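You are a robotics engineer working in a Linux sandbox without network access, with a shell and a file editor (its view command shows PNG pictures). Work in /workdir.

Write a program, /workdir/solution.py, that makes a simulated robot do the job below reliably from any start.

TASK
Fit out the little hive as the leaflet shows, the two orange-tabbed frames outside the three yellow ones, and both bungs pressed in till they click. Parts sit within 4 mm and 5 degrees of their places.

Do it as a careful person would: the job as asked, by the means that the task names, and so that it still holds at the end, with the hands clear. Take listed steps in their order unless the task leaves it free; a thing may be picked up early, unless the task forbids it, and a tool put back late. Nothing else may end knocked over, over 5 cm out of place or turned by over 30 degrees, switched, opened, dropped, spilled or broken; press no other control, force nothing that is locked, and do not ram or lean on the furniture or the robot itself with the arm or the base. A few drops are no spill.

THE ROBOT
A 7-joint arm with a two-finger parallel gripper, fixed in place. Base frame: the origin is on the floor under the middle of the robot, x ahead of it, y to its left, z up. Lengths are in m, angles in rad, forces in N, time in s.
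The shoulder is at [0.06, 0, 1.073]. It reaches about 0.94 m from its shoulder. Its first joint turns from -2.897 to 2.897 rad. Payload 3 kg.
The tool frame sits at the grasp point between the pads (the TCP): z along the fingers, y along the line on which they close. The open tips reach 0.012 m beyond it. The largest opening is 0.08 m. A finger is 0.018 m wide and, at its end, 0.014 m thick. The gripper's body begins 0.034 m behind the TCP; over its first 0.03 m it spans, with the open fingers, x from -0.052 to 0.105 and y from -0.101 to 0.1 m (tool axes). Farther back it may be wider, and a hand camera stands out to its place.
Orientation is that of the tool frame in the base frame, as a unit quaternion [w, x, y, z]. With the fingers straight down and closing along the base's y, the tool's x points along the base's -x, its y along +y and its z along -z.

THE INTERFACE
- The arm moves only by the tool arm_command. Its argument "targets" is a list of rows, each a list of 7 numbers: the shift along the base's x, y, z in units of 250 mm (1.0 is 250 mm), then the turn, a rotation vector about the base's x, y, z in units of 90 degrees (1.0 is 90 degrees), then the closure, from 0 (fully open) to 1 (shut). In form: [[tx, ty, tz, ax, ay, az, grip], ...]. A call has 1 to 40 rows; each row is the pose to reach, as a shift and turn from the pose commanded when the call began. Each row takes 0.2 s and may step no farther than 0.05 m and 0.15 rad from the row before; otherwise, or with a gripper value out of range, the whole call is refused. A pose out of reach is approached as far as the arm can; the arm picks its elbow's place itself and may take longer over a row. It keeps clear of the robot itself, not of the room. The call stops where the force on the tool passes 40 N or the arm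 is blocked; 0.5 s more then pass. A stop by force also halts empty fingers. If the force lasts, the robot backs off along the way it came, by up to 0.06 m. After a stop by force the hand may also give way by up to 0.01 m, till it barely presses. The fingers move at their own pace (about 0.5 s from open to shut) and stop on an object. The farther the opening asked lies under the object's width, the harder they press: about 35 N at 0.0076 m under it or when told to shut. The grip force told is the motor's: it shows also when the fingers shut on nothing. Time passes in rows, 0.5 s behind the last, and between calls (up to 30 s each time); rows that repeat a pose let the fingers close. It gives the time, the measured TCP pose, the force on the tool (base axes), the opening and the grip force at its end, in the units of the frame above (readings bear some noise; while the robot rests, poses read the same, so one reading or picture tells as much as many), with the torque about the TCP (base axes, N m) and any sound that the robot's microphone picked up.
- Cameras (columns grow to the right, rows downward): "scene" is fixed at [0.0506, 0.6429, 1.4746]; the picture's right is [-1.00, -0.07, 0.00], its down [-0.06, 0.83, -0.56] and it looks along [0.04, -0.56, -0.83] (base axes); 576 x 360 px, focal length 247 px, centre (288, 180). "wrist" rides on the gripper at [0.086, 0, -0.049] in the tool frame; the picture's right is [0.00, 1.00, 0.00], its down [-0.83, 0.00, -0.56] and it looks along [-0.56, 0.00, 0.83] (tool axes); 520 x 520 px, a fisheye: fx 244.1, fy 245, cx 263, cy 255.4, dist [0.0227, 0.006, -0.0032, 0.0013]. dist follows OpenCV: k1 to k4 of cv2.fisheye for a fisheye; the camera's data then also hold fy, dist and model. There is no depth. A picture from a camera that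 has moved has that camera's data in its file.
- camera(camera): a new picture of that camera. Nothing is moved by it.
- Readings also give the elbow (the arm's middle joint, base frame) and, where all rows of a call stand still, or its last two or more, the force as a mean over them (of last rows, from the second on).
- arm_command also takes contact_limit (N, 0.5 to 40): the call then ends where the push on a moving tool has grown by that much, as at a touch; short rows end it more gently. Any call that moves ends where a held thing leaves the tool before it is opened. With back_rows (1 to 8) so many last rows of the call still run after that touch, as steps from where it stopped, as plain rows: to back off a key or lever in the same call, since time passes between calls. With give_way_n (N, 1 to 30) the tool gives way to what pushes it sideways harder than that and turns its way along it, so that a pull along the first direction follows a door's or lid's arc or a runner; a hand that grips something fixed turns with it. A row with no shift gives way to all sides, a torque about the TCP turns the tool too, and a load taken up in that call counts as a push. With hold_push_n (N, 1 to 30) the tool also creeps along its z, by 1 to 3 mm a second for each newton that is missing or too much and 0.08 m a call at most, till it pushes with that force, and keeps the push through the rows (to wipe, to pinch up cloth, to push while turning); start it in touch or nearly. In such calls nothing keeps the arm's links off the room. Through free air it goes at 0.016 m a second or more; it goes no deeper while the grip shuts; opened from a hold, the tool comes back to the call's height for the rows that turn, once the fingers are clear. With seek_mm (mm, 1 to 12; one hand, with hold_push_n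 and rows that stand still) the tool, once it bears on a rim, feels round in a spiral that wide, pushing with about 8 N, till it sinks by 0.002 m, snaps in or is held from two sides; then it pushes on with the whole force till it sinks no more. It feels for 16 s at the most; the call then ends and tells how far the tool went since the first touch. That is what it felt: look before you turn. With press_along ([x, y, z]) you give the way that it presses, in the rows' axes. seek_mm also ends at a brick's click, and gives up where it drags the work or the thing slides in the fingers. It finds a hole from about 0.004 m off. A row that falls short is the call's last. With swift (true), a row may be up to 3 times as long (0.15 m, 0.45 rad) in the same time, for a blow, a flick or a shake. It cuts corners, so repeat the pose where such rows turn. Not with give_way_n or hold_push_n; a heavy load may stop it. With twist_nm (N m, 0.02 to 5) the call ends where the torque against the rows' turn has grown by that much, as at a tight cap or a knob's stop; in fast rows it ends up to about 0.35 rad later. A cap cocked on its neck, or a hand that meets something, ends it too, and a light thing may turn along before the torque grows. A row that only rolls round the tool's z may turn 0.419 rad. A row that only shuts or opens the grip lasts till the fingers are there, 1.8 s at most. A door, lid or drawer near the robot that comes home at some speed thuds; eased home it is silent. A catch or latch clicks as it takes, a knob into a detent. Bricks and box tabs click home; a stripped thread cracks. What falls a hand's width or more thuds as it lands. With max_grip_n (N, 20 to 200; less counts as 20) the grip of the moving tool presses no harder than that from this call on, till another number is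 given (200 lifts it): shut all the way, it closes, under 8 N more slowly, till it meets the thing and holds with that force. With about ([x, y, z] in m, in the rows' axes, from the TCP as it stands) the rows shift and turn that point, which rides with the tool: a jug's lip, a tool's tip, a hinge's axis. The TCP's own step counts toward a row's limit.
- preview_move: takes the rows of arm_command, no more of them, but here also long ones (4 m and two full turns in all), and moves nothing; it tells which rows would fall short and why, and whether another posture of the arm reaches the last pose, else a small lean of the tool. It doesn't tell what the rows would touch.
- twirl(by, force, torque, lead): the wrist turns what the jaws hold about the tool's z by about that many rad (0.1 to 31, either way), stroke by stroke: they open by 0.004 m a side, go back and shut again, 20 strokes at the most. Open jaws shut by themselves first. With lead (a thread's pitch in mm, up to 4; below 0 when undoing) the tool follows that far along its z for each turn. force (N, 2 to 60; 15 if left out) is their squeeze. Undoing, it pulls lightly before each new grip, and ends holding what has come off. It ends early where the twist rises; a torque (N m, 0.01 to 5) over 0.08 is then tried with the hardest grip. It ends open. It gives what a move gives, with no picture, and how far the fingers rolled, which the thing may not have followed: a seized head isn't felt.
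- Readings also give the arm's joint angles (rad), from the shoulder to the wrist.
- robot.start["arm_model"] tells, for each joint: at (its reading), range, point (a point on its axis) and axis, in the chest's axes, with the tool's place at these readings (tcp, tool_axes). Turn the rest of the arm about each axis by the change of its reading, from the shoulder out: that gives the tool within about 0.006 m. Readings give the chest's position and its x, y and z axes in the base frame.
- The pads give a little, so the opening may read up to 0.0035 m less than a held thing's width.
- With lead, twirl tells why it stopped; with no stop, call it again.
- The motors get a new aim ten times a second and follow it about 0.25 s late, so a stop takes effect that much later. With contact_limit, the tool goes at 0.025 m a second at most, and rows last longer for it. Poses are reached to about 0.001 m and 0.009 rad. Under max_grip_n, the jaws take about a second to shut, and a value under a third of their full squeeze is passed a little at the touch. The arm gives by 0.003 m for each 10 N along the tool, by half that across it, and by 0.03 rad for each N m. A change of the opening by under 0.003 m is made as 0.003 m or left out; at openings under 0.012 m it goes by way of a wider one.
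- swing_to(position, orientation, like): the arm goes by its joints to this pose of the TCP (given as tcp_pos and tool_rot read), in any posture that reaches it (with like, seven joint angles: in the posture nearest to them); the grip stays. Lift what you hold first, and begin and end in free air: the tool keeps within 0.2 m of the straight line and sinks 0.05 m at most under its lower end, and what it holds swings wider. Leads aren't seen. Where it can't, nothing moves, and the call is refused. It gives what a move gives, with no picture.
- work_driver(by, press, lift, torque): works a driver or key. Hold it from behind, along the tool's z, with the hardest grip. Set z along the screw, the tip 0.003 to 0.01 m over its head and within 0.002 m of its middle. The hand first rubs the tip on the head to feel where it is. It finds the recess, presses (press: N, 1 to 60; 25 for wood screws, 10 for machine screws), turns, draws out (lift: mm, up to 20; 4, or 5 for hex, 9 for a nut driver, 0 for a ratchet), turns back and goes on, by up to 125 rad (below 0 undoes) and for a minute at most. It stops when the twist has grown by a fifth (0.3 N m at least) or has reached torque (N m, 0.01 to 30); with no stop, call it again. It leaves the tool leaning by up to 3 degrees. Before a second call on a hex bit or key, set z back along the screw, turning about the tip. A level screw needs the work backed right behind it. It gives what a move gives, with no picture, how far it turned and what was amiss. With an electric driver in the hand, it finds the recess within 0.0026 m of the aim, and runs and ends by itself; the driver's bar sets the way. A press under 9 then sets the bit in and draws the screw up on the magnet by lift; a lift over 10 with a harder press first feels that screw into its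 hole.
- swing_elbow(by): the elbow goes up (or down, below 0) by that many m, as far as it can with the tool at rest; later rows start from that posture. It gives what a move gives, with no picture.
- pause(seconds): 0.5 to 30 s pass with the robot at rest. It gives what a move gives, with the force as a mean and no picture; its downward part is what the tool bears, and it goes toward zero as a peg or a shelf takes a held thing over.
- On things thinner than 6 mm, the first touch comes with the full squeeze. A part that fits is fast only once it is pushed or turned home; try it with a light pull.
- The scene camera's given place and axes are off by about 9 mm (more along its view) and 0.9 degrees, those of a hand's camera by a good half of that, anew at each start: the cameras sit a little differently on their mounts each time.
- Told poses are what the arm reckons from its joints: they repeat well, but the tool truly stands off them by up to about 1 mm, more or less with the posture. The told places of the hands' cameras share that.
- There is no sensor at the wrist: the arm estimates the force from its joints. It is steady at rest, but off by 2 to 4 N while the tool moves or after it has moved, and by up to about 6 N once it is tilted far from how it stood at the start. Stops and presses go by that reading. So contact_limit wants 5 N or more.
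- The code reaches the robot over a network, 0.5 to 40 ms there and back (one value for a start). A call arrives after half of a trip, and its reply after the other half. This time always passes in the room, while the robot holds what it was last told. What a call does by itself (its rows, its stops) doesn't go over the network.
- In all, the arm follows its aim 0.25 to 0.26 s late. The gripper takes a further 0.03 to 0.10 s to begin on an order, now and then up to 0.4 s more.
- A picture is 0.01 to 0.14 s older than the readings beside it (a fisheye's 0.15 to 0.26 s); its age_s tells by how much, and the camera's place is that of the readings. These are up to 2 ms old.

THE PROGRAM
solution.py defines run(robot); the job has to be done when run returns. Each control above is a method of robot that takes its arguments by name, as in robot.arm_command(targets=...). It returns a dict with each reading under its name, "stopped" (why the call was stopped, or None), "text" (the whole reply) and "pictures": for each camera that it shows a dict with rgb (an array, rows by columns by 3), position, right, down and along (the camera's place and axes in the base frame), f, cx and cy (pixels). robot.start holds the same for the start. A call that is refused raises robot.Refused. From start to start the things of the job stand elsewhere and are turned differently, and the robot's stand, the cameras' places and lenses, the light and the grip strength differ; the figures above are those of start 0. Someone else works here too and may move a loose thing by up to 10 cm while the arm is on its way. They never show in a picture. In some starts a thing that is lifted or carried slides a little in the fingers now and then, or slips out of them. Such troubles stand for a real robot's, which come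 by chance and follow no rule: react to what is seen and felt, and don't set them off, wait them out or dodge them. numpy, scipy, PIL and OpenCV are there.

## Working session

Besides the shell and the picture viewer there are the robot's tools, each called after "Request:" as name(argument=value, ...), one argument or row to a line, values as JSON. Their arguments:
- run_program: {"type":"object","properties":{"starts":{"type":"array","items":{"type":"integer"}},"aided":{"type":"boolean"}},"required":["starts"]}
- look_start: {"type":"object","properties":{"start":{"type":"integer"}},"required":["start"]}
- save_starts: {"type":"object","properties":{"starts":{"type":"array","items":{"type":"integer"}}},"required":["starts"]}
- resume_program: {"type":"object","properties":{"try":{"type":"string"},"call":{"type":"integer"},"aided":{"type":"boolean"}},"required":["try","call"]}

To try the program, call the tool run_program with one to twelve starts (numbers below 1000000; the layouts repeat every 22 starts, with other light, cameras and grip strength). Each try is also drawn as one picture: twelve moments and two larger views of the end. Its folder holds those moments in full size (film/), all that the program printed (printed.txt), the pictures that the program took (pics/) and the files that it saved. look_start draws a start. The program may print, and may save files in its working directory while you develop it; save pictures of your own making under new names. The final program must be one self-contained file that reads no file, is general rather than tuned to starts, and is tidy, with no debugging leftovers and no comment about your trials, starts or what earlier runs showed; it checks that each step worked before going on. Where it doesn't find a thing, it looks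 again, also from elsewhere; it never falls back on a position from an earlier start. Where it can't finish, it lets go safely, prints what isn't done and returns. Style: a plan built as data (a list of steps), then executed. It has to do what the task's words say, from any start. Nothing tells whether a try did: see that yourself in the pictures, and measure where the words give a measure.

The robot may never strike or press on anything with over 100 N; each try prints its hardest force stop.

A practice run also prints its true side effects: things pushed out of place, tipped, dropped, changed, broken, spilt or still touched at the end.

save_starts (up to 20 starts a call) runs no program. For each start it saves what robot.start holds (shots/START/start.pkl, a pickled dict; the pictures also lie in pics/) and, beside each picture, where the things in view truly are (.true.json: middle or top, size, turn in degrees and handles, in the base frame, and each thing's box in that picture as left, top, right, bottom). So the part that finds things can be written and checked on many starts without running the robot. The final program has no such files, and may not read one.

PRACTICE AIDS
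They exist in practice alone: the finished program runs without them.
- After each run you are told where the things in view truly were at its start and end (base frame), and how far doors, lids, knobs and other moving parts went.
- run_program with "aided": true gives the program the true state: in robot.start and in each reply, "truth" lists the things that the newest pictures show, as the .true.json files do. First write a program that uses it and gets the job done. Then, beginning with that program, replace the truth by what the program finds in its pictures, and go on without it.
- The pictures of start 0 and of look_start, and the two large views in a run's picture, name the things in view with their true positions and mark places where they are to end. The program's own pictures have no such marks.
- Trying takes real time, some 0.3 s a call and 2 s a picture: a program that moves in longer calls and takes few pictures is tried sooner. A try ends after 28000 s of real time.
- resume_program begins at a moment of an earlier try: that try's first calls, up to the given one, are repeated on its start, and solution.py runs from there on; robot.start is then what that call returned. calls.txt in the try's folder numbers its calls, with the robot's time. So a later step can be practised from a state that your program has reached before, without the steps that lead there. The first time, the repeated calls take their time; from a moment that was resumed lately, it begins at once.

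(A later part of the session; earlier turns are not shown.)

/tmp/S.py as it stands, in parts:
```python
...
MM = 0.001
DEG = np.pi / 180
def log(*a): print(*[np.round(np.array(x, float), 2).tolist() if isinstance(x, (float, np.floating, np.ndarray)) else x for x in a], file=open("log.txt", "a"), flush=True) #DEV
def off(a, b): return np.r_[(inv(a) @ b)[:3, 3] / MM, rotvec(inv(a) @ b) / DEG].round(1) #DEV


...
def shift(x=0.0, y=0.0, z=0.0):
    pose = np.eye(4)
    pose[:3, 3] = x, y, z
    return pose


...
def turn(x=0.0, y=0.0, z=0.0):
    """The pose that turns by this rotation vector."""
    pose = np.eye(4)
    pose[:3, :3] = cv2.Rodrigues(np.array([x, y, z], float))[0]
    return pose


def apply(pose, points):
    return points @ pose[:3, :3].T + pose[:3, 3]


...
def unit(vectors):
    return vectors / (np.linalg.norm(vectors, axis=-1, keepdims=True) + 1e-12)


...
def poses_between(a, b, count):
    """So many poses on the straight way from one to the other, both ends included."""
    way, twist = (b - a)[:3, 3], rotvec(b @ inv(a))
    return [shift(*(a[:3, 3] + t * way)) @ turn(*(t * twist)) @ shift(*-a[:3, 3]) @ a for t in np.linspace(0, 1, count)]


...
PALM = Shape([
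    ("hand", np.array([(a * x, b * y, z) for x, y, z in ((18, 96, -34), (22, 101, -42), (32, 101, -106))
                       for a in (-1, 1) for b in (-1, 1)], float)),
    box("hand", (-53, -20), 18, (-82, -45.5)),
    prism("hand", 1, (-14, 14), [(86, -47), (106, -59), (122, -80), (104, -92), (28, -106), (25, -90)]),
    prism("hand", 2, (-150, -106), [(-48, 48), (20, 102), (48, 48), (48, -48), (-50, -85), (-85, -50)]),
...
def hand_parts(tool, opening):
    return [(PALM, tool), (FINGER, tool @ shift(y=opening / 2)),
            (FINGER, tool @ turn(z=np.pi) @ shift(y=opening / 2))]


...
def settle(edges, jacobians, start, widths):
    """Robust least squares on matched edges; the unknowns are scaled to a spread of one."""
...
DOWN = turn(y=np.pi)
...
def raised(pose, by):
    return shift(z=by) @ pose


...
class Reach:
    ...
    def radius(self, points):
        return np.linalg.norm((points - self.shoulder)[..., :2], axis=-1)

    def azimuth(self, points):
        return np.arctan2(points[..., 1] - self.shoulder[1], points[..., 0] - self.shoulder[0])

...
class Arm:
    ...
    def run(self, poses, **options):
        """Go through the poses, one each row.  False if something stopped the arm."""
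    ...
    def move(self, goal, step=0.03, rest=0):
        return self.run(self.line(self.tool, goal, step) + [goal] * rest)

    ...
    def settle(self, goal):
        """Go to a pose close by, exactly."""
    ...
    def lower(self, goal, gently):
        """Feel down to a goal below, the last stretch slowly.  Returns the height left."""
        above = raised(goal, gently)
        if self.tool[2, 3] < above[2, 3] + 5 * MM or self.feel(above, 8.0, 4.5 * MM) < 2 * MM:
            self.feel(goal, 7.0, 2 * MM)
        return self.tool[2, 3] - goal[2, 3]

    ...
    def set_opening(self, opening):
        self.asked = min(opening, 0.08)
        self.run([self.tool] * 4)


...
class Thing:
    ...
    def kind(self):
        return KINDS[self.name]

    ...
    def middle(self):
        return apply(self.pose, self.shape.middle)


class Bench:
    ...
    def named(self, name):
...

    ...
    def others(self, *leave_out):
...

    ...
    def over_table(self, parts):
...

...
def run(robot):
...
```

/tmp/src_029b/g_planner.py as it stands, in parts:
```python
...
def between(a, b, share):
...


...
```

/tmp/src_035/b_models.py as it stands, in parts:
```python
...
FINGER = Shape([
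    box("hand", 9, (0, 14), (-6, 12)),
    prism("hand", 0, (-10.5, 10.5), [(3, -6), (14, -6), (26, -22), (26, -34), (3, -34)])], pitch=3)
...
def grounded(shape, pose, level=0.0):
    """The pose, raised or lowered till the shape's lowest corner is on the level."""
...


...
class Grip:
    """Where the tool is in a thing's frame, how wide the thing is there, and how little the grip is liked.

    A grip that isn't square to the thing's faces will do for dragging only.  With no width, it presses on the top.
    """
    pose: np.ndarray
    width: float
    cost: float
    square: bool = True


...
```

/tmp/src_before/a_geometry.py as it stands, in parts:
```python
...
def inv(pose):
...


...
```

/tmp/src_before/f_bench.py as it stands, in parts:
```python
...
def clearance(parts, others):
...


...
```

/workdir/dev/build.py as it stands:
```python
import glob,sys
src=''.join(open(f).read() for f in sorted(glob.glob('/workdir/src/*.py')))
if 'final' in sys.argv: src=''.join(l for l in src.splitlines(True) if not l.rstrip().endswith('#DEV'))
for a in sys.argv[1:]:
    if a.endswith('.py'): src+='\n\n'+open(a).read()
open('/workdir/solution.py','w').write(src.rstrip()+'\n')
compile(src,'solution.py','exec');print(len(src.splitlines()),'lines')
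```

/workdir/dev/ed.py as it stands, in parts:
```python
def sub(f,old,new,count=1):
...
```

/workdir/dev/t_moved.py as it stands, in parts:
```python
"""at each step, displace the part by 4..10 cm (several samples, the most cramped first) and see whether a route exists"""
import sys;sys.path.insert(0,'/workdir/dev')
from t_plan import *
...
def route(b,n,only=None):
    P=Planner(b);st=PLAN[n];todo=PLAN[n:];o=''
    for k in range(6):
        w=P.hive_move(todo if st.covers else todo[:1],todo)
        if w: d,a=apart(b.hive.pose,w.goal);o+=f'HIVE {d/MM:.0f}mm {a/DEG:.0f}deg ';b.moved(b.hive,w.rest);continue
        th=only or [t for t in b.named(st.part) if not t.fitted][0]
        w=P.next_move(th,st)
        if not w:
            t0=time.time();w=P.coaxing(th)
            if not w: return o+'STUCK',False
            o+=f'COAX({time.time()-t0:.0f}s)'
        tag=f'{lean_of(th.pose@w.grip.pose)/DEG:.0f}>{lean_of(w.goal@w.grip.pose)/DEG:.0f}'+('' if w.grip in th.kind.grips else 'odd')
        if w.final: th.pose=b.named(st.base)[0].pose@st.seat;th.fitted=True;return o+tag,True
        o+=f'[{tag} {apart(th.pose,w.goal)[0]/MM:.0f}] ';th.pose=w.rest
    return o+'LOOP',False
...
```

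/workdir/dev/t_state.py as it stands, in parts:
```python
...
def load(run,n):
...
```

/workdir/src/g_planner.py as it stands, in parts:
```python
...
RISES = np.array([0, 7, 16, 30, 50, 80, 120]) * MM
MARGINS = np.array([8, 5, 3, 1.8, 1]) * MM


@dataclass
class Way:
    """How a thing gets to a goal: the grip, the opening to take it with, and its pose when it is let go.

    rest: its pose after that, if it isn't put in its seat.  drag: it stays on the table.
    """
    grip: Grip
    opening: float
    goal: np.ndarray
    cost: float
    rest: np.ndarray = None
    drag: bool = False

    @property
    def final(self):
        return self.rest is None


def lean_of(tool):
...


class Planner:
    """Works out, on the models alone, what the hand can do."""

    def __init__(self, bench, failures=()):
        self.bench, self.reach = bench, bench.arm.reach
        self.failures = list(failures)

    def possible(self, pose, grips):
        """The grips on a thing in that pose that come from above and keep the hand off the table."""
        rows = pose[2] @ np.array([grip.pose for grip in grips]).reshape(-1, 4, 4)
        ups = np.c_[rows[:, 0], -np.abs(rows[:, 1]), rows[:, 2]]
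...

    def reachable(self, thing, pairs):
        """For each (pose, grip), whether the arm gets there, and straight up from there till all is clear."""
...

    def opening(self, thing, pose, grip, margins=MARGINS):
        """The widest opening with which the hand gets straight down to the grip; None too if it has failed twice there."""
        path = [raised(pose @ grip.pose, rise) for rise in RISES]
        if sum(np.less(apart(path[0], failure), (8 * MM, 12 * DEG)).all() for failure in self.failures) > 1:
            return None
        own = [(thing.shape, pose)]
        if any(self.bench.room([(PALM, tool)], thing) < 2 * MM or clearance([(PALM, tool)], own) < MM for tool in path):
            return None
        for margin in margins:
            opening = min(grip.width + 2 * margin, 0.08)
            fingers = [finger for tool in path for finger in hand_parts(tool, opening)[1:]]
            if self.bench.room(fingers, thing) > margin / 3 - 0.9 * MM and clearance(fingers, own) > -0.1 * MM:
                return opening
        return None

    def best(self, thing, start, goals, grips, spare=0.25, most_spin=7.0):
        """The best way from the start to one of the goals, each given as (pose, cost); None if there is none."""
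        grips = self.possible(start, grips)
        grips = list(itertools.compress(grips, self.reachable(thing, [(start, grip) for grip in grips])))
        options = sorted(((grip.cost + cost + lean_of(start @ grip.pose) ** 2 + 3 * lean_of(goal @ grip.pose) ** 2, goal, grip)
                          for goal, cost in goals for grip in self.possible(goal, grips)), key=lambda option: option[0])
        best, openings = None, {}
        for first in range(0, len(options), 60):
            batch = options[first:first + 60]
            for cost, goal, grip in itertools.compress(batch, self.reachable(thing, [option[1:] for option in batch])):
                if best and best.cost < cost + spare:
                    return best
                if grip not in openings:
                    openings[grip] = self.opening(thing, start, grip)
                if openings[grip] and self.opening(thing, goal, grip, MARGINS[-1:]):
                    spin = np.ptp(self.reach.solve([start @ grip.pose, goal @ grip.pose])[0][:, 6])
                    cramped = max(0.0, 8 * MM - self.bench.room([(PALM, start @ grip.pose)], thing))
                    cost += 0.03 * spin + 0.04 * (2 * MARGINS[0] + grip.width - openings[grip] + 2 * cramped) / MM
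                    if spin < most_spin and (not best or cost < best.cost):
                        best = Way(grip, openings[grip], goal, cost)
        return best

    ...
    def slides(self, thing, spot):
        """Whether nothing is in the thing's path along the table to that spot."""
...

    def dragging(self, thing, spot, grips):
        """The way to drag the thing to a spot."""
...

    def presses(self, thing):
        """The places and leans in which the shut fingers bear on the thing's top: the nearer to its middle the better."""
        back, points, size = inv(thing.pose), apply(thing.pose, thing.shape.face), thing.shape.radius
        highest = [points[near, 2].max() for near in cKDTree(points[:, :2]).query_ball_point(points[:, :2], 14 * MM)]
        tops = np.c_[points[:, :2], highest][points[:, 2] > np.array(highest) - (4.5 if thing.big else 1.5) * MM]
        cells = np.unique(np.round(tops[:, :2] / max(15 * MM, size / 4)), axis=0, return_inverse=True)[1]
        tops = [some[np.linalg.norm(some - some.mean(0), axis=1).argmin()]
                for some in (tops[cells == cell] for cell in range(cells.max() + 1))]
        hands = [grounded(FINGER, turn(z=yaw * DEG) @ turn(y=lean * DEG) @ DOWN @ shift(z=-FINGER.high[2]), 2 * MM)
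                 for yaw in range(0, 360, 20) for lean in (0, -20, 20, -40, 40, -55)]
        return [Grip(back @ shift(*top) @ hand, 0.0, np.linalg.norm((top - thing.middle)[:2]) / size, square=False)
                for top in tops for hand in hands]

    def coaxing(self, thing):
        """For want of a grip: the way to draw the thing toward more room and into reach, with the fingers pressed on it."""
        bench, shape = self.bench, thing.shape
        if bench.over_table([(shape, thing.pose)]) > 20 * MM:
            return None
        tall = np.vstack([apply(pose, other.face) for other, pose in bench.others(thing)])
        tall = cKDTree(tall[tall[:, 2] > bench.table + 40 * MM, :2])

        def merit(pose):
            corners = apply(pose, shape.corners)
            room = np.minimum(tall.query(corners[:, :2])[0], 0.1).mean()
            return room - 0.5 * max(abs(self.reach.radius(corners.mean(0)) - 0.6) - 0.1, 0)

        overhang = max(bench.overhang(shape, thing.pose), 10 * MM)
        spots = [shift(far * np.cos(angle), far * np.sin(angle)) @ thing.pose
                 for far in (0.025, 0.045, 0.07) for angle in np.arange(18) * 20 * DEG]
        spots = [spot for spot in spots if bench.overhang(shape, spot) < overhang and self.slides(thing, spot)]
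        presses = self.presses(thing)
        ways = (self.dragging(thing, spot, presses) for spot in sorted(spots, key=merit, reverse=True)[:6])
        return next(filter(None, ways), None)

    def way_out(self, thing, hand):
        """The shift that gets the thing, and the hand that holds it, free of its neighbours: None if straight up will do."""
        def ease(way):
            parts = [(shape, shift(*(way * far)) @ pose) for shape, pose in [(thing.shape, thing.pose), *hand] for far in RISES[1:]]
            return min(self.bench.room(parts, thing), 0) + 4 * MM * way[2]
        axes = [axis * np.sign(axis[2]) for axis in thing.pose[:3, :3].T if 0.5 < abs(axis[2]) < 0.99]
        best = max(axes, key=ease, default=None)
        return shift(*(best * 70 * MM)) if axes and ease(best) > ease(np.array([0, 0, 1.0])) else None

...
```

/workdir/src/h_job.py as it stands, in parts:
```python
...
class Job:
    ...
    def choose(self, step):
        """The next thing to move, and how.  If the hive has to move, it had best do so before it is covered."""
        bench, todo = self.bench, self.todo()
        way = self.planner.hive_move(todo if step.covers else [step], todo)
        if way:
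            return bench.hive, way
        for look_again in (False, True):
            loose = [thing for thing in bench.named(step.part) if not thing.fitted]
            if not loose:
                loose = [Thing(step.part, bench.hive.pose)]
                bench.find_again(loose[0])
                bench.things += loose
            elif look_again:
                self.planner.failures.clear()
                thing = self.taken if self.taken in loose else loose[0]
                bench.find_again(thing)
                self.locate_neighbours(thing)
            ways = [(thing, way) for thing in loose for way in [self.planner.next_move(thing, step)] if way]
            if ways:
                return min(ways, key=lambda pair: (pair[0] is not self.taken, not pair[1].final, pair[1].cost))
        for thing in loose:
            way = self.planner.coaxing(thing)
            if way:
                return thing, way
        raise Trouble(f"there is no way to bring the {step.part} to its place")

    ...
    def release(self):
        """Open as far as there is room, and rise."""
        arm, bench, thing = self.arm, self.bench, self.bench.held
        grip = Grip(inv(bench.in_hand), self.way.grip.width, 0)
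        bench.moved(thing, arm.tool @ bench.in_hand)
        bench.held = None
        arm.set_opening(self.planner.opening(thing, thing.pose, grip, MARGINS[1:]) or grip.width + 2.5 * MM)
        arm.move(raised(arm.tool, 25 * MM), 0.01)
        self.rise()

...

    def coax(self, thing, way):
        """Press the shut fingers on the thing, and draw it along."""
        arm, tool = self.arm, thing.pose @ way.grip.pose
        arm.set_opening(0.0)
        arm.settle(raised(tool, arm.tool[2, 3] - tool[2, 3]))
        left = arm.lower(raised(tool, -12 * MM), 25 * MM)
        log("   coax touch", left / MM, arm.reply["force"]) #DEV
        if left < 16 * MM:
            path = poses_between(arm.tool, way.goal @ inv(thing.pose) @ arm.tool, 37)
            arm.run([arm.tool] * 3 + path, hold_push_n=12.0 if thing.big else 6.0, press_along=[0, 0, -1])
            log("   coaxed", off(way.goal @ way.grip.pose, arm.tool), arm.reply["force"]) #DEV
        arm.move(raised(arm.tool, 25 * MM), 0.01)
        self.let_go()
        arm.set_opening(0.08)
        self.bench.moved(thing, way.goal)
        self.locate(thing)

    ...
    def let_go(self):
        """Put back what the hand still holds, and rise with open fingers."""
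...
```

```bash
cd /workdir; cat > /tmp/e.py <<'E'
import sys;sys.path.insert(0,'/workdir/dev')
from ed import *
between('g_planner.py','    def presses(','    def way_out(','''    def presses(self, thing):
        """The ways in which the shut fingers can bear on the thing's top, each with the top's normal there."""
        shape, points = thing.shape, apply(thing.pose, thing.shape.face)
        highest = np.array([points[near, 2].max() for near in cKDTree(points[:, :2]).query_ball_point(points[:, :2], 14 * MM)])
        normals = shape.normal @ thing.pose[:3, :3].T
        on_top = (points[:, 2] > highest - (4.5 if thing.big else 1.5) * MM) & (normals[:, 2] > 0.3)
        tops, normals = np.c_[points[:, :2], highest][on_top], normals[on_top]
        cells = np.unique(np.round(tops[:, :2] / (15 * MM)), axis=0, return_inverse=True)[1].ravel()
        picked = cKDTree(tops).query([tops[cells == cell].mean(0) for cell in set(cells)])[1]
        presses = {grip: normals[k] for k in picked for grip in fingertips(thing, tops[k])}
        return {grip: presses[grip] for grip in self.within_reach(thing, thing.pose, list(presses))}

    def coaxing(self, thing):
        """For want of a grip: the way to draw the thing toward more room and into reach, with the fingers pressed on it.

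        A heavy thing follows them only if they draw up a slope.
        """
        bench, shape = self.bench, thing.shape
        if bench.over_table([(shape, thing.pose)]) > 20 * MM:
            return None
        tall = np.vstack([apply(pose, other.face) for other, pose in bench.others(thing)])
        tall = cKDTree(tall[tall[:, 2] > bench.table + 40 * MM, :2])

        def merit(pose):
            corners = apply(pose, shape.corners)
            room = np.minimum(tall.query(corners[:, :2])[0], 0.1).mean()
            return room - 0.5 * max(abs(self.reach.radius(corners.mean(0)) - 0.6) - 0.1, 0)

        overhang = max(bench.overhang(shape, thing.pose), 10 * MM)
        spots = [shift(far * np.cos(angle), far * np.sin(angle)) @ thing.pose
                 for far in (0.025, 0.045, 0.07) for angle in np.arange(18) * 20 * DEG]
        spots = [spot for spot in spots if bench.overhang(shape, spot) < overhang and self.slides(thing, spot)]
        presses = self.presses(thing)
        for spot in sorted(spots, key=merit, reverse=True)[:8]:
            along = unit((spot - thing.pose)[:3, 3])
            way = self.dragging(thing, spot, [grip for grip in presses if presses[grip] @ along < -0.15 or not thing.big])
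            if way:
                return replace(way, press=14.0 if thing.big else 6.0)
        return None

    def swinging(self, thing):
        """For a long thing beyond reach: the push on its nearest corner that swings an end toward the robot."""
        toward = unit(apply(inv(thing.pose), self.reach.shoulder) * (1, 1, 0))
        end, side, _ = np.sign(toward)
        angle = np.clip(np.arctan(toward[1] / toward[0]), -30 * DEG, 30 * DEG)
        pivot = shift(*(-0.5 * thing.shape.radius * toward))
        x, y, _ = thing.shape.high
        grips = [grip for inward in (20 * MM, 32 * MM)
                 for grip in fingertips(thing, apply(thing.pose, np.array([end * (x + 20 * MM), side * (y - inward), 8 * MM])))]
        return self.dragging(thing, thing.pose @ pivot @ turn(z=angle) @ inv(pivot), grips)

''')
sub('g_planner.py','''        grips = self.possible(start, grips)
        grips = list(itertools.compress(grips, self.reachable(thing, [(start, grip) for grip in grips])))
''','''        grips = self.within_reach(thing, start, grips)
''')
sub('g_planner.py','''    def opening(self,''','''    def within_reach(self, thing, pose, grips):
        grips = self.possible(pose, grips)
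        return list(itertools.compress(grips, self.reachable(thing, [(pose, grip) for grip in grips])))

    def opening(self,''')
sub('g_planner.py','''    rest: its pose after that, if it isn't put in its seat.  drag: it stays on the table.
''','''    rest: its pose after that, if it isn't put in its seat.  drag: it stays on the table.
    press: the force with which shut fingers bear on it.
''')
sub('g_planner.py','''    drag: bool = False
''','''    drag: bool = False
    press: float = 0.0
''')
sub('g_planner.py','''

class Planner:''','''

def fingertips(thing, point):
    """The shut fingers just over a point, in all leans, as grips on the thing: the nearer to its middle the better."""
    place, cost = inv(thing.pose) @ shift(*point), np.linalg.norm((point - thing.middle)[:2]) / thing.shape.radius
    return [Grip(place @ hand, 0.0, cost, square=False) for hand in ON_TIPTOE]


class Planner:''')
sub('g_planner.py','''MARGINS = np.array([8, 5, 3, 1.8, 1]) * MM
''','''MARGINS = np.array([8, 5, 3, 1.8, 1]) * MM
ON_TIPTOE = [grounded(FINGER, turn(z=yaw * DEG) @ turn(y=lean * DEG) @ DOWN @ shift(z=-FINGER.high[2]), 2 * MM)
             for yaw in range(0, 360, 20) for lean in (0, -20, 20, -40, 40, -55)]
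''')
sub('h_job.py','''            way = self.planner.coaxing(thing)
''','''            way = self.planner.coaxing(thing) or thing.kind.long and self.planner.swinging(thing)
''')
between('h_job.py','    def coax(','        arm.move(raised(arm.tool, 25 * MM), 0.01)\n        self.let_go()','''    def coax(self, thing, way):
        """Move the thing with the shut fingers: they either bear on its top or push at its side."""
        arm, tool = self.arm, thing.pose @ way.grip.pose
        beyond = 12 * MM if way.press else 0
        manner = {"hold_push_n": way.press, "press_along": [0, 0, -1]} if way.press else {"contact_limit": 15.0}
        arm.set_opening(0.0)
        arm.settle(raised(tool, arm.tool[2, 3] - tool[2, 3]))
        if arm.lower(raised(tool, -beyond), 25 * MM) < beyond + 4 * MM:
            log("   coax touch", off(tool, arm.tool), arm.reply["force"]) #DEV
            arm.run([arm.tool] * 3 + poses_between(arm.tool, way.goal @ inv(thing.pose) @ arm.tool, 37), **manner)
            log("   coaxed", off(way.goal @ way.grip.pose, arm.tool), arm.reply["force"]) #DEV
''')
sub('b_models.py','With no width, it presses on the top.','With no width, the fingers are shut.')
E
python3 /tmp/e.py; python3 dev/build.py; sed -i 's/t0=time.time();w=P.coaxing(th)/t0=time.time();w=P.coaxing(th) or th.kind.long and P.swinging(th)/; s/o+=f.COAX({time.time()-t0:.0f}s)./o+=("COAX" if w.press else "SWING")+f"({time.time()-t0:.0f}s)"/' dev/t_moved.py; cat > dev/t_75.py <<'E'
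import sys;sys.path.insert(0,'/workdir/dev')
from t_moved import *
st=pickle.load(open('runs/035_start75/state12.pkl','rb'))
for r0,phi in [(0,0)]+[(r,p) for r in (.93,.96,.99) for p in (30,50,70,88)]:
    b=bench(75%22);b.things=[Thing(*t) for t in st['things']];b.table=st['table'];b.ground=st['ground'];b.arm.reach.__dict__.update(st['reach'])
    r=b.named('roof')[0];r.pose=shift(.728,.6855,b.table)@turn(z=-71*DEG)
    az=b.arm.reach.azimuth(r.middle)
    if r0: r.pose=shift(*(b.arm.reach.shoulder[:2]+r0*np.array([np.cos(az),np.sin(az)])),b.table)@turn(z=az+phi*DEG)
    print(r0,phi,route(b,12),flush=True)
E
python3 dev/t_75.py
```

```text
2280 lines
0 0 ('STUCK', False)
0.93 30 ('[33>33 139] 0>0', True)
0.93 50 ('[41>41 155] 0>0', True)
0.93 70 ('STUCK', False)
0.93 88 ('STUCK', False)
0.96 30 ('COAX(4s)[40>40odd 70] [21>21 147] 0>0', True)
0.96 50 ('STUCK', False)
0.96 70 ('STUCK', False)
0.96 88 ('STUCK', False)
0.99 30 ('COAX(4s)[40>40odd 70] [40>40 207] 0>0', True)
0.99 50 ('STUCK', False)
0.99 70 ('STUCK', False)
0.99 88 ('STUCK', False)
```

```bash
cd /workdir; cat > /tmp/d.py <<'E'
import sys;sys.path.insert(0,'/workdir/dev')
from t_moved import *
st=pickle.load(open('runs/035_start75/state12.pkl','rb'))
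b=bench(75%22);b.things=[Thing(*t) for t in st['things']];b.table=st['table'];b.ground=st['ground'];b.arm.reach.__dict__.update(st['reach'])
thing=b.named('roof')[0];thing.pose=shift(.728,.6855,b.table)@turn(z=-71*DEG)
P=Planner(b)
toward = unit(apply(inv(thing.pose), P.reach.shoulder) * (1, 1, 0));print(toward,thing.shape.radius,thing.shape.high)
end, side, _ = np.sign(toward)
x,y,_=thing.shape.high
for inward in (.01,.02,.032):
    p=apply(thing.pose, np.array([end * (x + 20 * MM), side * (y - inward), 8 * MM]))
    g=fingertips(thing,p);w=P.within_reach(thing,thing.pose,g)
    print(P.reach.radius(p),len(P.possible(thing.pose,g)),len(w),[P.opening(thing,thing.pose,k) for k in w])
az=P.reach.azimuth(thing.middle)
for z in (0.008,0.02,0.05):
  for r in np.arange(.86,.95,.01):
    p=np.r_[P.reach.shoulder[:2]+r*np.array([np.cos(az),np.sin(az)]),b.table+z]
    w=P.within_reach(thing,thing.pose,fingertips(thing,p));print(z,round(r,2),len(w),sorted({round(lean_of(thing.pose@k.pose)/DEG) for k in w}))
E
python3 /tmp/d.py
```

```text
[ 0.4498225  -0.89311798  0.        ] 0.15917678850887776 [0.135 0.084 0.074]
0.8280370081942635 90 8 [None, None, None, None, None, None, None, None]
0.8374736977408684 90 4 [None, None, None, None]
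0.8488147520925351 90 0 []
0.008 0.86 8 [40]
0.008 0.87 6 [40]
0.008 0.88 5 [40]
0.008 0.89 3 [40]
0.008 0.9 0 []
0.008 0.91 0 []
0.008 0.92 0 []
0.008 0.93 0 []
0.008 0.94 0 []
0.02 0.86 10 [20, 40]
0.02 0.87 6 [40]
0.02 0.88 6 [40]
0.02 0.89 3 [40]
0.02 0.9 0 []
0.02 0.91 0 []
0.02 0.92 0 []
0.02 0.93 0 []
0.02 0.94 0 []
0.05 0.86 17 [20, 40, 55]
0.05 0.87 13 [40, 55]
0.05 0.88 11 [40, 55]
0.05 0.89 9 [40, 55]
0.05 0.9 6 [40, 55]
0.05 0.91 2 [55]
0.05 0.92 0 []
0.05 0.93 0 []
0.05 0.94 0 []
```

```bash
cd /workdir; cat > /tmp/d.py <<'E'
import sys;sys.path.insert(0,'/workdir/dev')
from t_moved import *
st=pickle.load(open('runs/035_start75/state12.pkl','rb'))
b=bench(75%22);b.things=[Thing(*t) for t in st['things']];b.table=st['table'];b.ground=st['ground'];b.arm.reach.__dict__.update(st['reach'])
thing=b.named('roof')[0];thing.pose=shift(.728,.6855,b.table)@turn(z=-71*DEG)
P=Planner(b)
toward = unit(apply(inv(thing.pose), P.reach.shoulder) * (1, 1, 0));print(toward,thing.shape.radius,thing.shape.high)
end, side, _ = np.sign(toward)
x,y,_=thing.shape.high
for z in (.016,.024,.028):
 for out in (.018,.024):
  for inward in (.01,.02,.032):
    p=apply(thing.pose, np.array([end * (x + out), side * (y - inward), z]))
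    g=fingertips(thing,p);w=P.within_reach(thing,thing.pose,g)
    print(z,out,inward,round(P.reach.radius(p),3),len(P.possible(thing.pose,g)),len(w),[(round(lean_of(thing.pose@k.pose)/DEG),P.opening(thing,thing.pose,k)) for k in w if P.opening(thing,thing.pose,k)])
print([(t.name,t.middle.round(2)) for t in b.things if t.name in('hive','rack','holder')])
E
python3 /tmp/d.py
```

```text
[ 0.4498225  -0.89311798  0.        ] 0.15917678850887776 [0.135 0.084 0.074]
0.016 0.018 0.01 0.829 90 9 []
0.016 0.018 0.02 0.838 90 4 []
0.016 0.018 0.032 0.849 90 0 []
0.016 0.024 0.01 0.827 90 8 []
0.016 0.024 0.02 0.836 90 4 []
0.016 0.024 0.032 0.848 90 0 []
0.024 0.018 0.01 0.829 90 9 []
0.024 0.018 0.02 0.838 90 4 []
0.024 0.018 0.032 0.849 90 0 []
0.024 0.024 0.01 0.827 90 8 []
0.024 0.024 0.02 0.836 90 4 []
0.024 0.024 0.032 0.848 90 2 []
0.028 0.018 0.01 0.829 90 9 []
0.028 0.018 0.02 0.838 90 4 []
0.028 0.018 0.032 0.849 90 0 []
0.028 0.024 0.01 0.827 90 8 []
0.028 0.024 0.02 0.836 90 4 []
0.028 0.024 0.032 0.848 90 2 []
[('hive', array([0.71, 0.31, 0.81])), ('holder', array([0.49, 0.2 , 0.75])), ('rack', array([ 0.7 , -0.  ,  0.78]))]
```

```bash
cd /workdir; cat >> /tmp/d.py <<'E'
p=apply(thing.pose, np.array([end * (x + .02), side * (y - .012), .026]));print(p)
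for k in P.within_reach(thing,thing.pose,fingertips(thing,p)):
    tool=thing.pose@k.pose;own=[(thing.shape,thing.pose)]
    print(round(lean_of(tool)/DEG),np.round(tool[:3,2],2),'palm room',round(b.room([(PALM,tool)],thing)/MM),'palm own',round(clearance([(PALM,tool)],own)/MM),'fingers own',round(clearance(hand_parts(tool,.002)[1:],own)/MM))
E
python3 /tmp/d.py | tail -12; sed -n 1,130p src/f_bench.py
```

```text
0.028 0.024 0.02 0.836 90 4 []
0.028 0.024 0.032 0.848 90 2 []
[('hive', array([0.71, 0.31, 0.81])), ('holder', array([0.49, 0.2 , 0.75])), ('rack', array([ 0.7 , -0.  ,  0.78]))]
[0.71038573 0.51550371 0.76574329]
40 [ 0.64 -0.   -0.77] palm room -26 palm own 15 fingers own 2
40 [ 0.6   0.22 -0.77] palm room -21 palm own 15 fingers own 5
40 [ 0.49  0.41 -0.77] palm room -22 palm own 15 fingers own 4
40 [ 0.6  -0.22 -0.77] palm room -13 palm own 14 fingers own 1
40 [ 0.64 -0.   -0.77] palm room -26 palm own 15 fingers own 2
40 [ 0.6   0.22 -0.77] palm room -21 palm own 15 fingers own 5
40 [ 0.49  0.41 -0.77] palm room -22 palm own 15 fingers own 4
40 [ 0.6  -0.22 -0.77] palm room -13 palm own 14 fingers own 1
# ---------------------------------------------------------------- what is on the bench

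KIT = {"hive": 1, "crown board": 1, "roof": 1, "orange frame": 2, "yellow frame": 3, "grid": 1,
       "feeder": 1, "float": 1, "bung": 2, "holder": 1, "gate": 1}
HANGING = ("orange frame", "yellow frame", "grid")
RACK_PITCH = 38
WORK_AREA = np.array([(0.3, -0.42), (0.98, 0.8)])
BENCH_HEIGHT = 0.74
SWING_SAG = 40 * MM
# Where the tool goes to overlook the bench: x, y, height over the bench, yaw and lean away from the camera.
OUTLOOKS = [(0.58, -0.2, 0.3, -20, 20), (0.62, 0.0, 0.3, 0, 15), (0.74, -0.08, 0.3, 150, 10),
            (0.7, 0.26, 0.32, 175, 10), (0.56, 0.42, 0.28, 100, 15), (0.55, 0.5, 0.28, 35, 10),
            (0.56, 0.28, 0.25, 10, -15), (0.6, 0.24, 0.28, -70, 35), (0.52, 0.12, 0.24, -70, 10)]
MORE_OUTLOOKS = [(0.5, -0.3, 0.22, -90, 20), (0.76, -0.24, 0.25, 90, 15), (0.76, 0.1, 0.27, 170, 20),
                 (0.64, 0.42, 0.28, 150, 10), (0.48, 0.6, 0.24, 60, 20), (0.45, 0.3, 0.22, 30, 25)]


@dataclass(eq=False)
class Thing:
    name: str
    pose: np.ndarray
    fitted: bool = False

    @property
    def kind(self):
        return KINDS[self.name]

    @property
    def shape(self):
        return self.kind.shape

    @property
    def big(self):
        return self.shape.radius > 0.12

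    @property
    def middle(self):
        return apply(self.pose, self.shape.middle)


class Bench:
    """The things on the bench, and the looking that keeps their poses true."""

    def __init__(self, arm):
        self.arm = arm
        self.things = []
        self.mount = np.zeros(6)
        self.table, self.table_rgb = BENCH_HEIGHT, None
        self.ground, self.view = None, None
        self.held, self.in_hand, self.load_shows = None, None, True

    def named(self, name):
        return [thing for thing in self.things if thing.name == name]

    @property
    def hive(self):
        return self.named("hive")[0]

    def others(self, *leave_out):
        return [(thing.shape, thing.pose) for thing in self.things if thing not in leave_out]

    def level(self, *leave_out):
        """The height above which there is free air."""
        return max([apply(pose, shape.corners)[:, 2].max() for shape, pose in self.others(*leave_out)]
                   + [self.table + HIVE.high[2]]) + 20 * MM

    def room(self, parts, *leave_out):
        """The clearance of placed shapes to the things."""
        return clearance(parts, self.others(*leave_out))

    def over_table(self, parts):
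        return min(apply(pose, shape.corners)[:, 2].min() for shape, pose in parts) - self.table

    def overhang(self, shape, pose):
        """How far the shape stands out over the part of the bench that is known to bear things."""
        return (apply(pose, shape.corners)[:, :2] @ self.ground[:, :2].T + self.ground[:, 2]).max()

    def whole(self, thing):
        """The thing and all that goes along with it."""
        return [thing] + [part for part in self.things if part.fitted and thing is self.hive]

    def moved(self, thing, pose):
        change = pose @ inv(thing.pose)
        for part in self.whole(thing):
            part.pose = change @ part.pose

    def outline(self):
        """The corners of the hand and of what it holds, in the tool's frame."""
        parts = hand_parts(np.eye(4), 0.08) + ([(self.held.shape, self.in_hand)] if self.held else [])
        return np.vstack([apply(pose, shape.corners) for shape, pose in parts])

    def above(self, tool, spare=0.0):
        """The pose straight above this one from which the hand and its load can travel."""
        return raised(tool, max(0, self.level() + spare - apply(tool, self.outline())[:, 2].min()))

    def go_to(self, tool, exactly=True):
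        """Travel above all things.  The empty hand swings, which keeps the arm's posture tidy."""
        arm = self.arm
        far = apart(arm.tool, tool)[0] > 0.12 or abs(arm.spin_to(tool)) > 1 or abs(arm.joints[2]) > 0.6
        for swing in (far and not self.held, True):
            if swing:
                if self.above(arm.tool, SWING_SAG)[2, 3] > arm.tool[2, 3] + 5 * MM:
                    arm.move(self.above(arm.tool, SWING_SAG), 0.045)
                arm.swing(self.above(tool, SWING_SAG))
            if not arm.travel(tool, self.level(), self.outline(), 0.03 if self.held else 0.045):
                raise Trouble(arm.reply["stopped"])
            distance, angle = apart(arm.tool, tool)
            if not exactly or distance < 8 * MM and angle < 4 * DEG:
                return
            log("   SHORT", distance / MM, angle / DEG, arm.joints) #DEV
        raise Trouble("the arm does not get there")

    def look(self):
        picture = self.arm.robot.camera(camera="wrist")["pictures"]["wrist"]
        self.view = View(picture, self.arm.tool, self.arm.opening, self.mount)
        if self.held:
            self.view.load = [(self.held.shape, self.find_in_hand(self.view))]
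        return self.view

    def find_in_hand(self, view):
        """The pose of the held thing, which may have slid or swung in the fingers."""
        guess = view.tool @ self.in_hand
        usual = np.array([1.5 * DEG, 4 * DEG, 2 * DEG, 2.5 * MM, 0.8 * MM, 2.5 * MM])
        fits = [fit(self.held.shape, guess, [view], view.tool, usual * wider) for wider in (1, (1, 4, 3, 3, 1, 3))]
        pose, share = fits[int(fits[1][1] > fits[0][1] + 0.05)]
        log("   in hand", [round(float(q), 2) for _, q in fits], off(view.tool, pose @ inv(self.in_hand))) #DEV
        self.load_shows = share > 0.3
        if self.load_shows:
            change = inv(view.tool) @ pose @ inv(self.in_hand)
            if self.held.kind.long and abs(change[0, 3]) < 2.8 * MM:
```

View /workdir/runs/036_start75/film/08_961s.png

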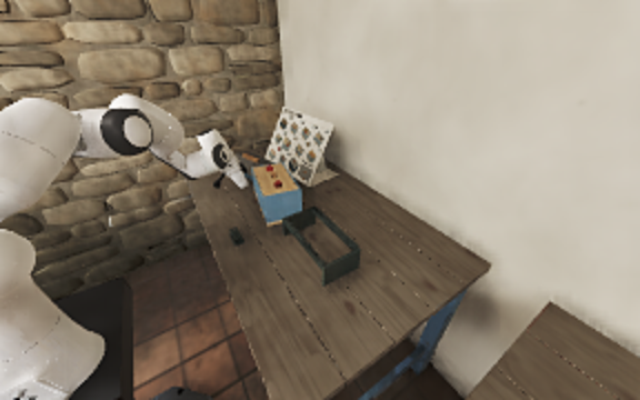

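```bash
cd /workdir; cat > /tmp/e.py <<'E'
import sys;sys.path.insert(0,'/workdir/dev')
from ed import *
between('g_planner.py','        for spot in sorted(spots, key=merit, reverse=True)[:8]:','    def way_out(','''        for slope, spot in itertools.product((-0.15, 1.0), sorted(spots, key=merit, reverse=True)[:6]):
            along = unit((spot - thing.pose)[:3, 3])
            way = self.dragging(thing, spot, [grip for grip, normal in presses.items() if normal @ along < slope])
            if way:
                return way
        return None

''')
sub('g_planner.py','A heavy thing follows them only if they draw up a slope.','It follows them best where they draw up a slope.')
sub('g_planner.py','''    press: the force with which shut fingers bear on it.
''','')
sub('g_planner.py','''    press: float = 0.0
''','')
between('g_planner.py','def fingertips(','class Planner:','')
between('g_planner.py','ON_TIPTOE = ','\n\n@dataclass','')
sub('g_planner.py','''        presses = {grip: normals[k] for k in picked for grip in fingertips(thing, tops[k])}
''','''        hands = [grounded(FINGER, turn(z=yaw * DEG) @ turn(y=lean * DEG) @ DOWN @ shift(z=-FINGER.high[2]), 2 * MM)
                 for yaw in range(0, 360, 20) for lean in (0, -20, 20, -40, 40, -55)]
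        back, costs = inv(thing.pose), np.linalg.norm((tops - thing.middle)[:, :2], axis=1) / shape.radius
        presses = {Grip(back @ shift(*tops[k]) @ hand, 0.0, costs[k], square=False): normals[k] for k in picked for hand in hands}
''')
sub('h_job.py',' or thing.kind.long and self.planner.swinging(thing)','')
between('h_job.py','    def coax(','        arm.move(raised(arm.tool, 25 * MM), 0.01)\n        self.let_go()','''    def coax(self, thing, way):
        """Press the shut fingers on the thing, and draw it along."""
        arm, tool = self.arm, thing.pose @ way.grip.pose
        arm.set_opening(0.0)
        arm.settle(raised(tool, arm.tool[2, 3] - tool[2, 3]))
        if arm.lower(raised(tool, -12 * MM), 25 * MM) < 16 * MM:
            log("   coax touch", off(tool, arm.tool), arm.reply["force"]) #DEV
            path = poses_between(arm.tool, way.goal @ inv(thing.pose) @ arm.tool, 37)
            arm.run([arm.tool] * 3 + path, hold_push_n=12.0 if thing.big else 6.0, press_along=[0, 0, -1])
            log("   coaxed", off(way.goal @ way.grip.pose, arm.tool), arm.reply["force"]) #DEV
''')
sub('b_models.py','With no width, the fingers are shut.','With no width, it presses on the top.')
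E
python3 /tmp/e.py; python3 dev/build.py; sed -i 's/ or th.kind.long and P.swinging(th)//; s/o+=("COAX" if w.press else "SWING")+f/o+="COAX"+f/' dev/t_moved.py; sed -n 1,14p src/g_planner.py; timeout 500 python3 dev/t_75.py; python3 dev/resume.py 035_start75 12
```

```text
2261 lines
# ---------------------------------------------------------------- choosing grips and spots

STEEPEST = 62 * DEG
WRIST_RADIUS = 85 * MM
RISES = np.array([0, 7, 16, 30, 50, 80, 120]) * MM
MARGINS = np.array([8, 5, 3, 1.8, 1]) * MM


@dataclass
class Way:
    """How a thing gets to a goal: the grip, the opening to take it with, and its pose when it is let go.

    rest: its pose after that, if it isn't put in its seat.  drag: it stays on the table.
    """
0 0 ('COAX(5s)[20>20odd 70] [24>24 175] 0>0', True)
0.93 30 ('[33>33 139] 0>0', True)
0.93 50 ('[41>41 155] 0>0', True)
0.93 70 ('COAX(6s)[20>20odd 70] [18>18 76] 0>0', True)
0.93 88 ('COAX(5s)[20>20odd 70] [22>22 86] 0>0', True)
0.96 30 ('COAX(5s)[40>40odd 70] [21>21 147] 0>0', True)
0.96 50 ('COAX(5s)[20>20odd 70] [31>31 105] 0>0', True)
0.96 70 ('COAX(5s)[40>40odd 70] [30>30 119] 0>0', True)
0.96 88 ('COAX(5s)[40>40odd 70] COAX(6s)[40>40odd 70] [15>15 49] 0>0', True)
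0.99 30 ('COAX(5s)[40>40odd 70] [40>40 207] 0>0', True)
0.99 50 ('COAX(6s)[40>40odd 70] [37>37 144] 0>0', True)
0.99 70 ('COAX(6s)[40>40odd 70] COAX(6s)[20>20odd 70] [18>18 68] 0>0', True)
0.99 88 ('STUCK', False)
2282 lines
035_start75 305
```

Request:
resume_program(
  try="035_start75",
  call=363,
)

```text
start 75: the program ran to its end; ended at 1445 s after 296 calls; force stops 0; side effects: none; picture: runs/038_start75/film.png
truly, at the start (base frame, m): hive box middle [0.716, 0.305, 0.805], turned 80.0 degrees; full comb frame middle [0.705, -0.024, 0.797], turned -90.0 degrees; wax sheet frame middle [0.705, 0.09, 0.797], turned -90.0 degrees; wax sheet frame middle [0.705, 0.014, 0.797], turned -90.0 degrees; wax sheet frame middle [0.705, -0.1, 0.797], turned -90.0 degrees; full comb frame middle [0.705, -0.062, 0.797], turned -90.0 degrees; queen excluder grid middle [0.705, 0.052, 0.794], turned -90.0 degrees; green feeder middle [0.528, 0.02, 0.766], turned -93.0 degrees; cork float middle [0.561, -0.092, 0.763], turned -165.0 degrees; entrance gate middle [0.51, 0.361, 0.752], turned -47.0 degrees; crown board middle [0.503, 0.571, 0.754], turned -86.0 degrees; hive roof middle [0.708, 0.617, 0.777], turned -78.0 degrees; red bung middle [0.565, 0.191, 0.751], turned -31.0 degrees; red bung middle [0.51, 0.118, 0.751], turned -80.0 degrees
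truly, at the end (base frame, m): hive box middle [0.716, 0.306, 0.805], turned 80.0 degrees; hive roof middle [0.701, 0.308, 0.896], turned -100.0 degrees; hive leaflet middle [0.957, 0.581, 0.873], turned -84.0 degrees
The hive is fitted out.
```

```bash
cd /workdir; grep -v search runs/038_start75/log.txt | cut -c1-150 | grep -E "way|coax|seen|dragged|sits"
```

```text
  way roof False True 35.53 35.53 21.71 37.71 [580.0, 580.0, 739.74] 0.0 True
   seen roof 0.71 0.91 [728.49, 685.54, 776.74] 0.0
   seen roof 0.73 0.93 [728.74, 685.56, 776.74] 0.0
  way roof False True 20.0 20.0 0.0 16.0 [662.96, 661.61, 739.74] 0.0 False
   coax touch [3.2, 0.4, 8.0, 0.3, -0.5, -0.0] [0.1, 0.0, 5.2]
   coaxed [7.5, -3.4, 36.9, 0.3, -1.4, 0.1] [11.7, 1.0, 13.0]
   seen roof 0.72 0.95 [718.38, 682.48, 776.74] 0.0
   seen roof 0.74 0.92 [718.81, 682.68, 776.74] 0.0
  way roof False True 20.0 20.0 0.0 16.0 [653.03, 658.74, 739.74] 0.0 False
   coax touch [2.3, 0.1, 7.7, 0.2, -0.1, 0.1] [-1.3, -1.3, 2.4]
   coaxed [8.4, -2.4, 39.5, 0.3, -1.2, 0.3] [10.3, 1.4, 11.8]
   seen roof 0.72 0.93 [706.33, 677.83, 776.74] 0.0
   seen roof 0.73 0.93 [706.7, 677.81, 776.74] 0.0
  way roof False True 20.0 20.0 0.0 16.0 [640.92, 653.87, 739.74] 0.0 False
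   coax touch [1.3, 0.2, 6.9, 0.1, -0.1, 0.0] [-1.8, -2.2, 1.9]
   coaxed [9.0, -2.2, 39.9, 0.1, -1.2, 0.2] [9.7, 1.6, 12.0]
   seen roof 0.74 0.94 [696.61, 674.55, 776.74] 0.0
   seen roof 0.7 0.93 [696.82, 674.65, 776.74] 0.0
  way roof False True 20.0 20.0 0.0 16.0 [631.05, 650.7, 739.74] 0.0 False
   coax touch [1.6, 0.4, 6.9, 0.0, 0.0, 0.1] [-0.2, -1.0, 1.8]
   coaxed [8.6, -3.1, 42.1, 0.0, -1.1, -0.2] [9.6, 0.7, 12.0]
   seen roof 0.74 0.95 [694.09, 672.34, 776.74] 0.0
   seen roof 0.71 0.93 [694.17, 672.36, 776.74] 0.0
  way roof False True 40.0 40.0 0.0 10.0 [628.39, 648.42, 739.74] 0.0 False
   coax touch [-1.4, 0.1, 2.2, -0.0, -0.0, 0.0] [1.1, -2.4, 0.5]
   coaxed [-11.0, -0.4, 14.7, 0.4, 0.4, 0.3] [2.3, -1.1, 9.4]
   seen roof 0.74 0.95 [684.96, 666.79, 776.74] 0.0
  way roof False True 31.47 31.47 21.71 37.71 [540.0, 580.0, 739.74] 0.0 True
   dragged [-24.2, -111.3, 65.8, -0.7, -0.2, -0.1] [0.9, -1.8, 2.7] 18.2
  way roof False True 17.96 17.96 19.19 35.19 [520.0, 560.0, 739.74] 0.0 True
   dragged [0.3, -0.6, -0.4, 0.1, 0.1, -0.3] [0.9, -0.9, 3.4] 18.2
  way roof True False 0.0 0.0 16.0 32.0 [698.57, 309.36, 857.74] 0.0 True
   sits roof 0.79 [0.0, -0.2, 0.7, -0.0, -0.2, 0.1]
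```

```bash
cd /workdir; python3 dev/build.py; rm -rf /tmp/src_039; cp -r src /tmp/src_039; df -h /workdir | tail -1; du -sh runs
```

```text
2261 lines
/dev/vda        252G  5.9G   76G   8% /
4.1G	runs
```

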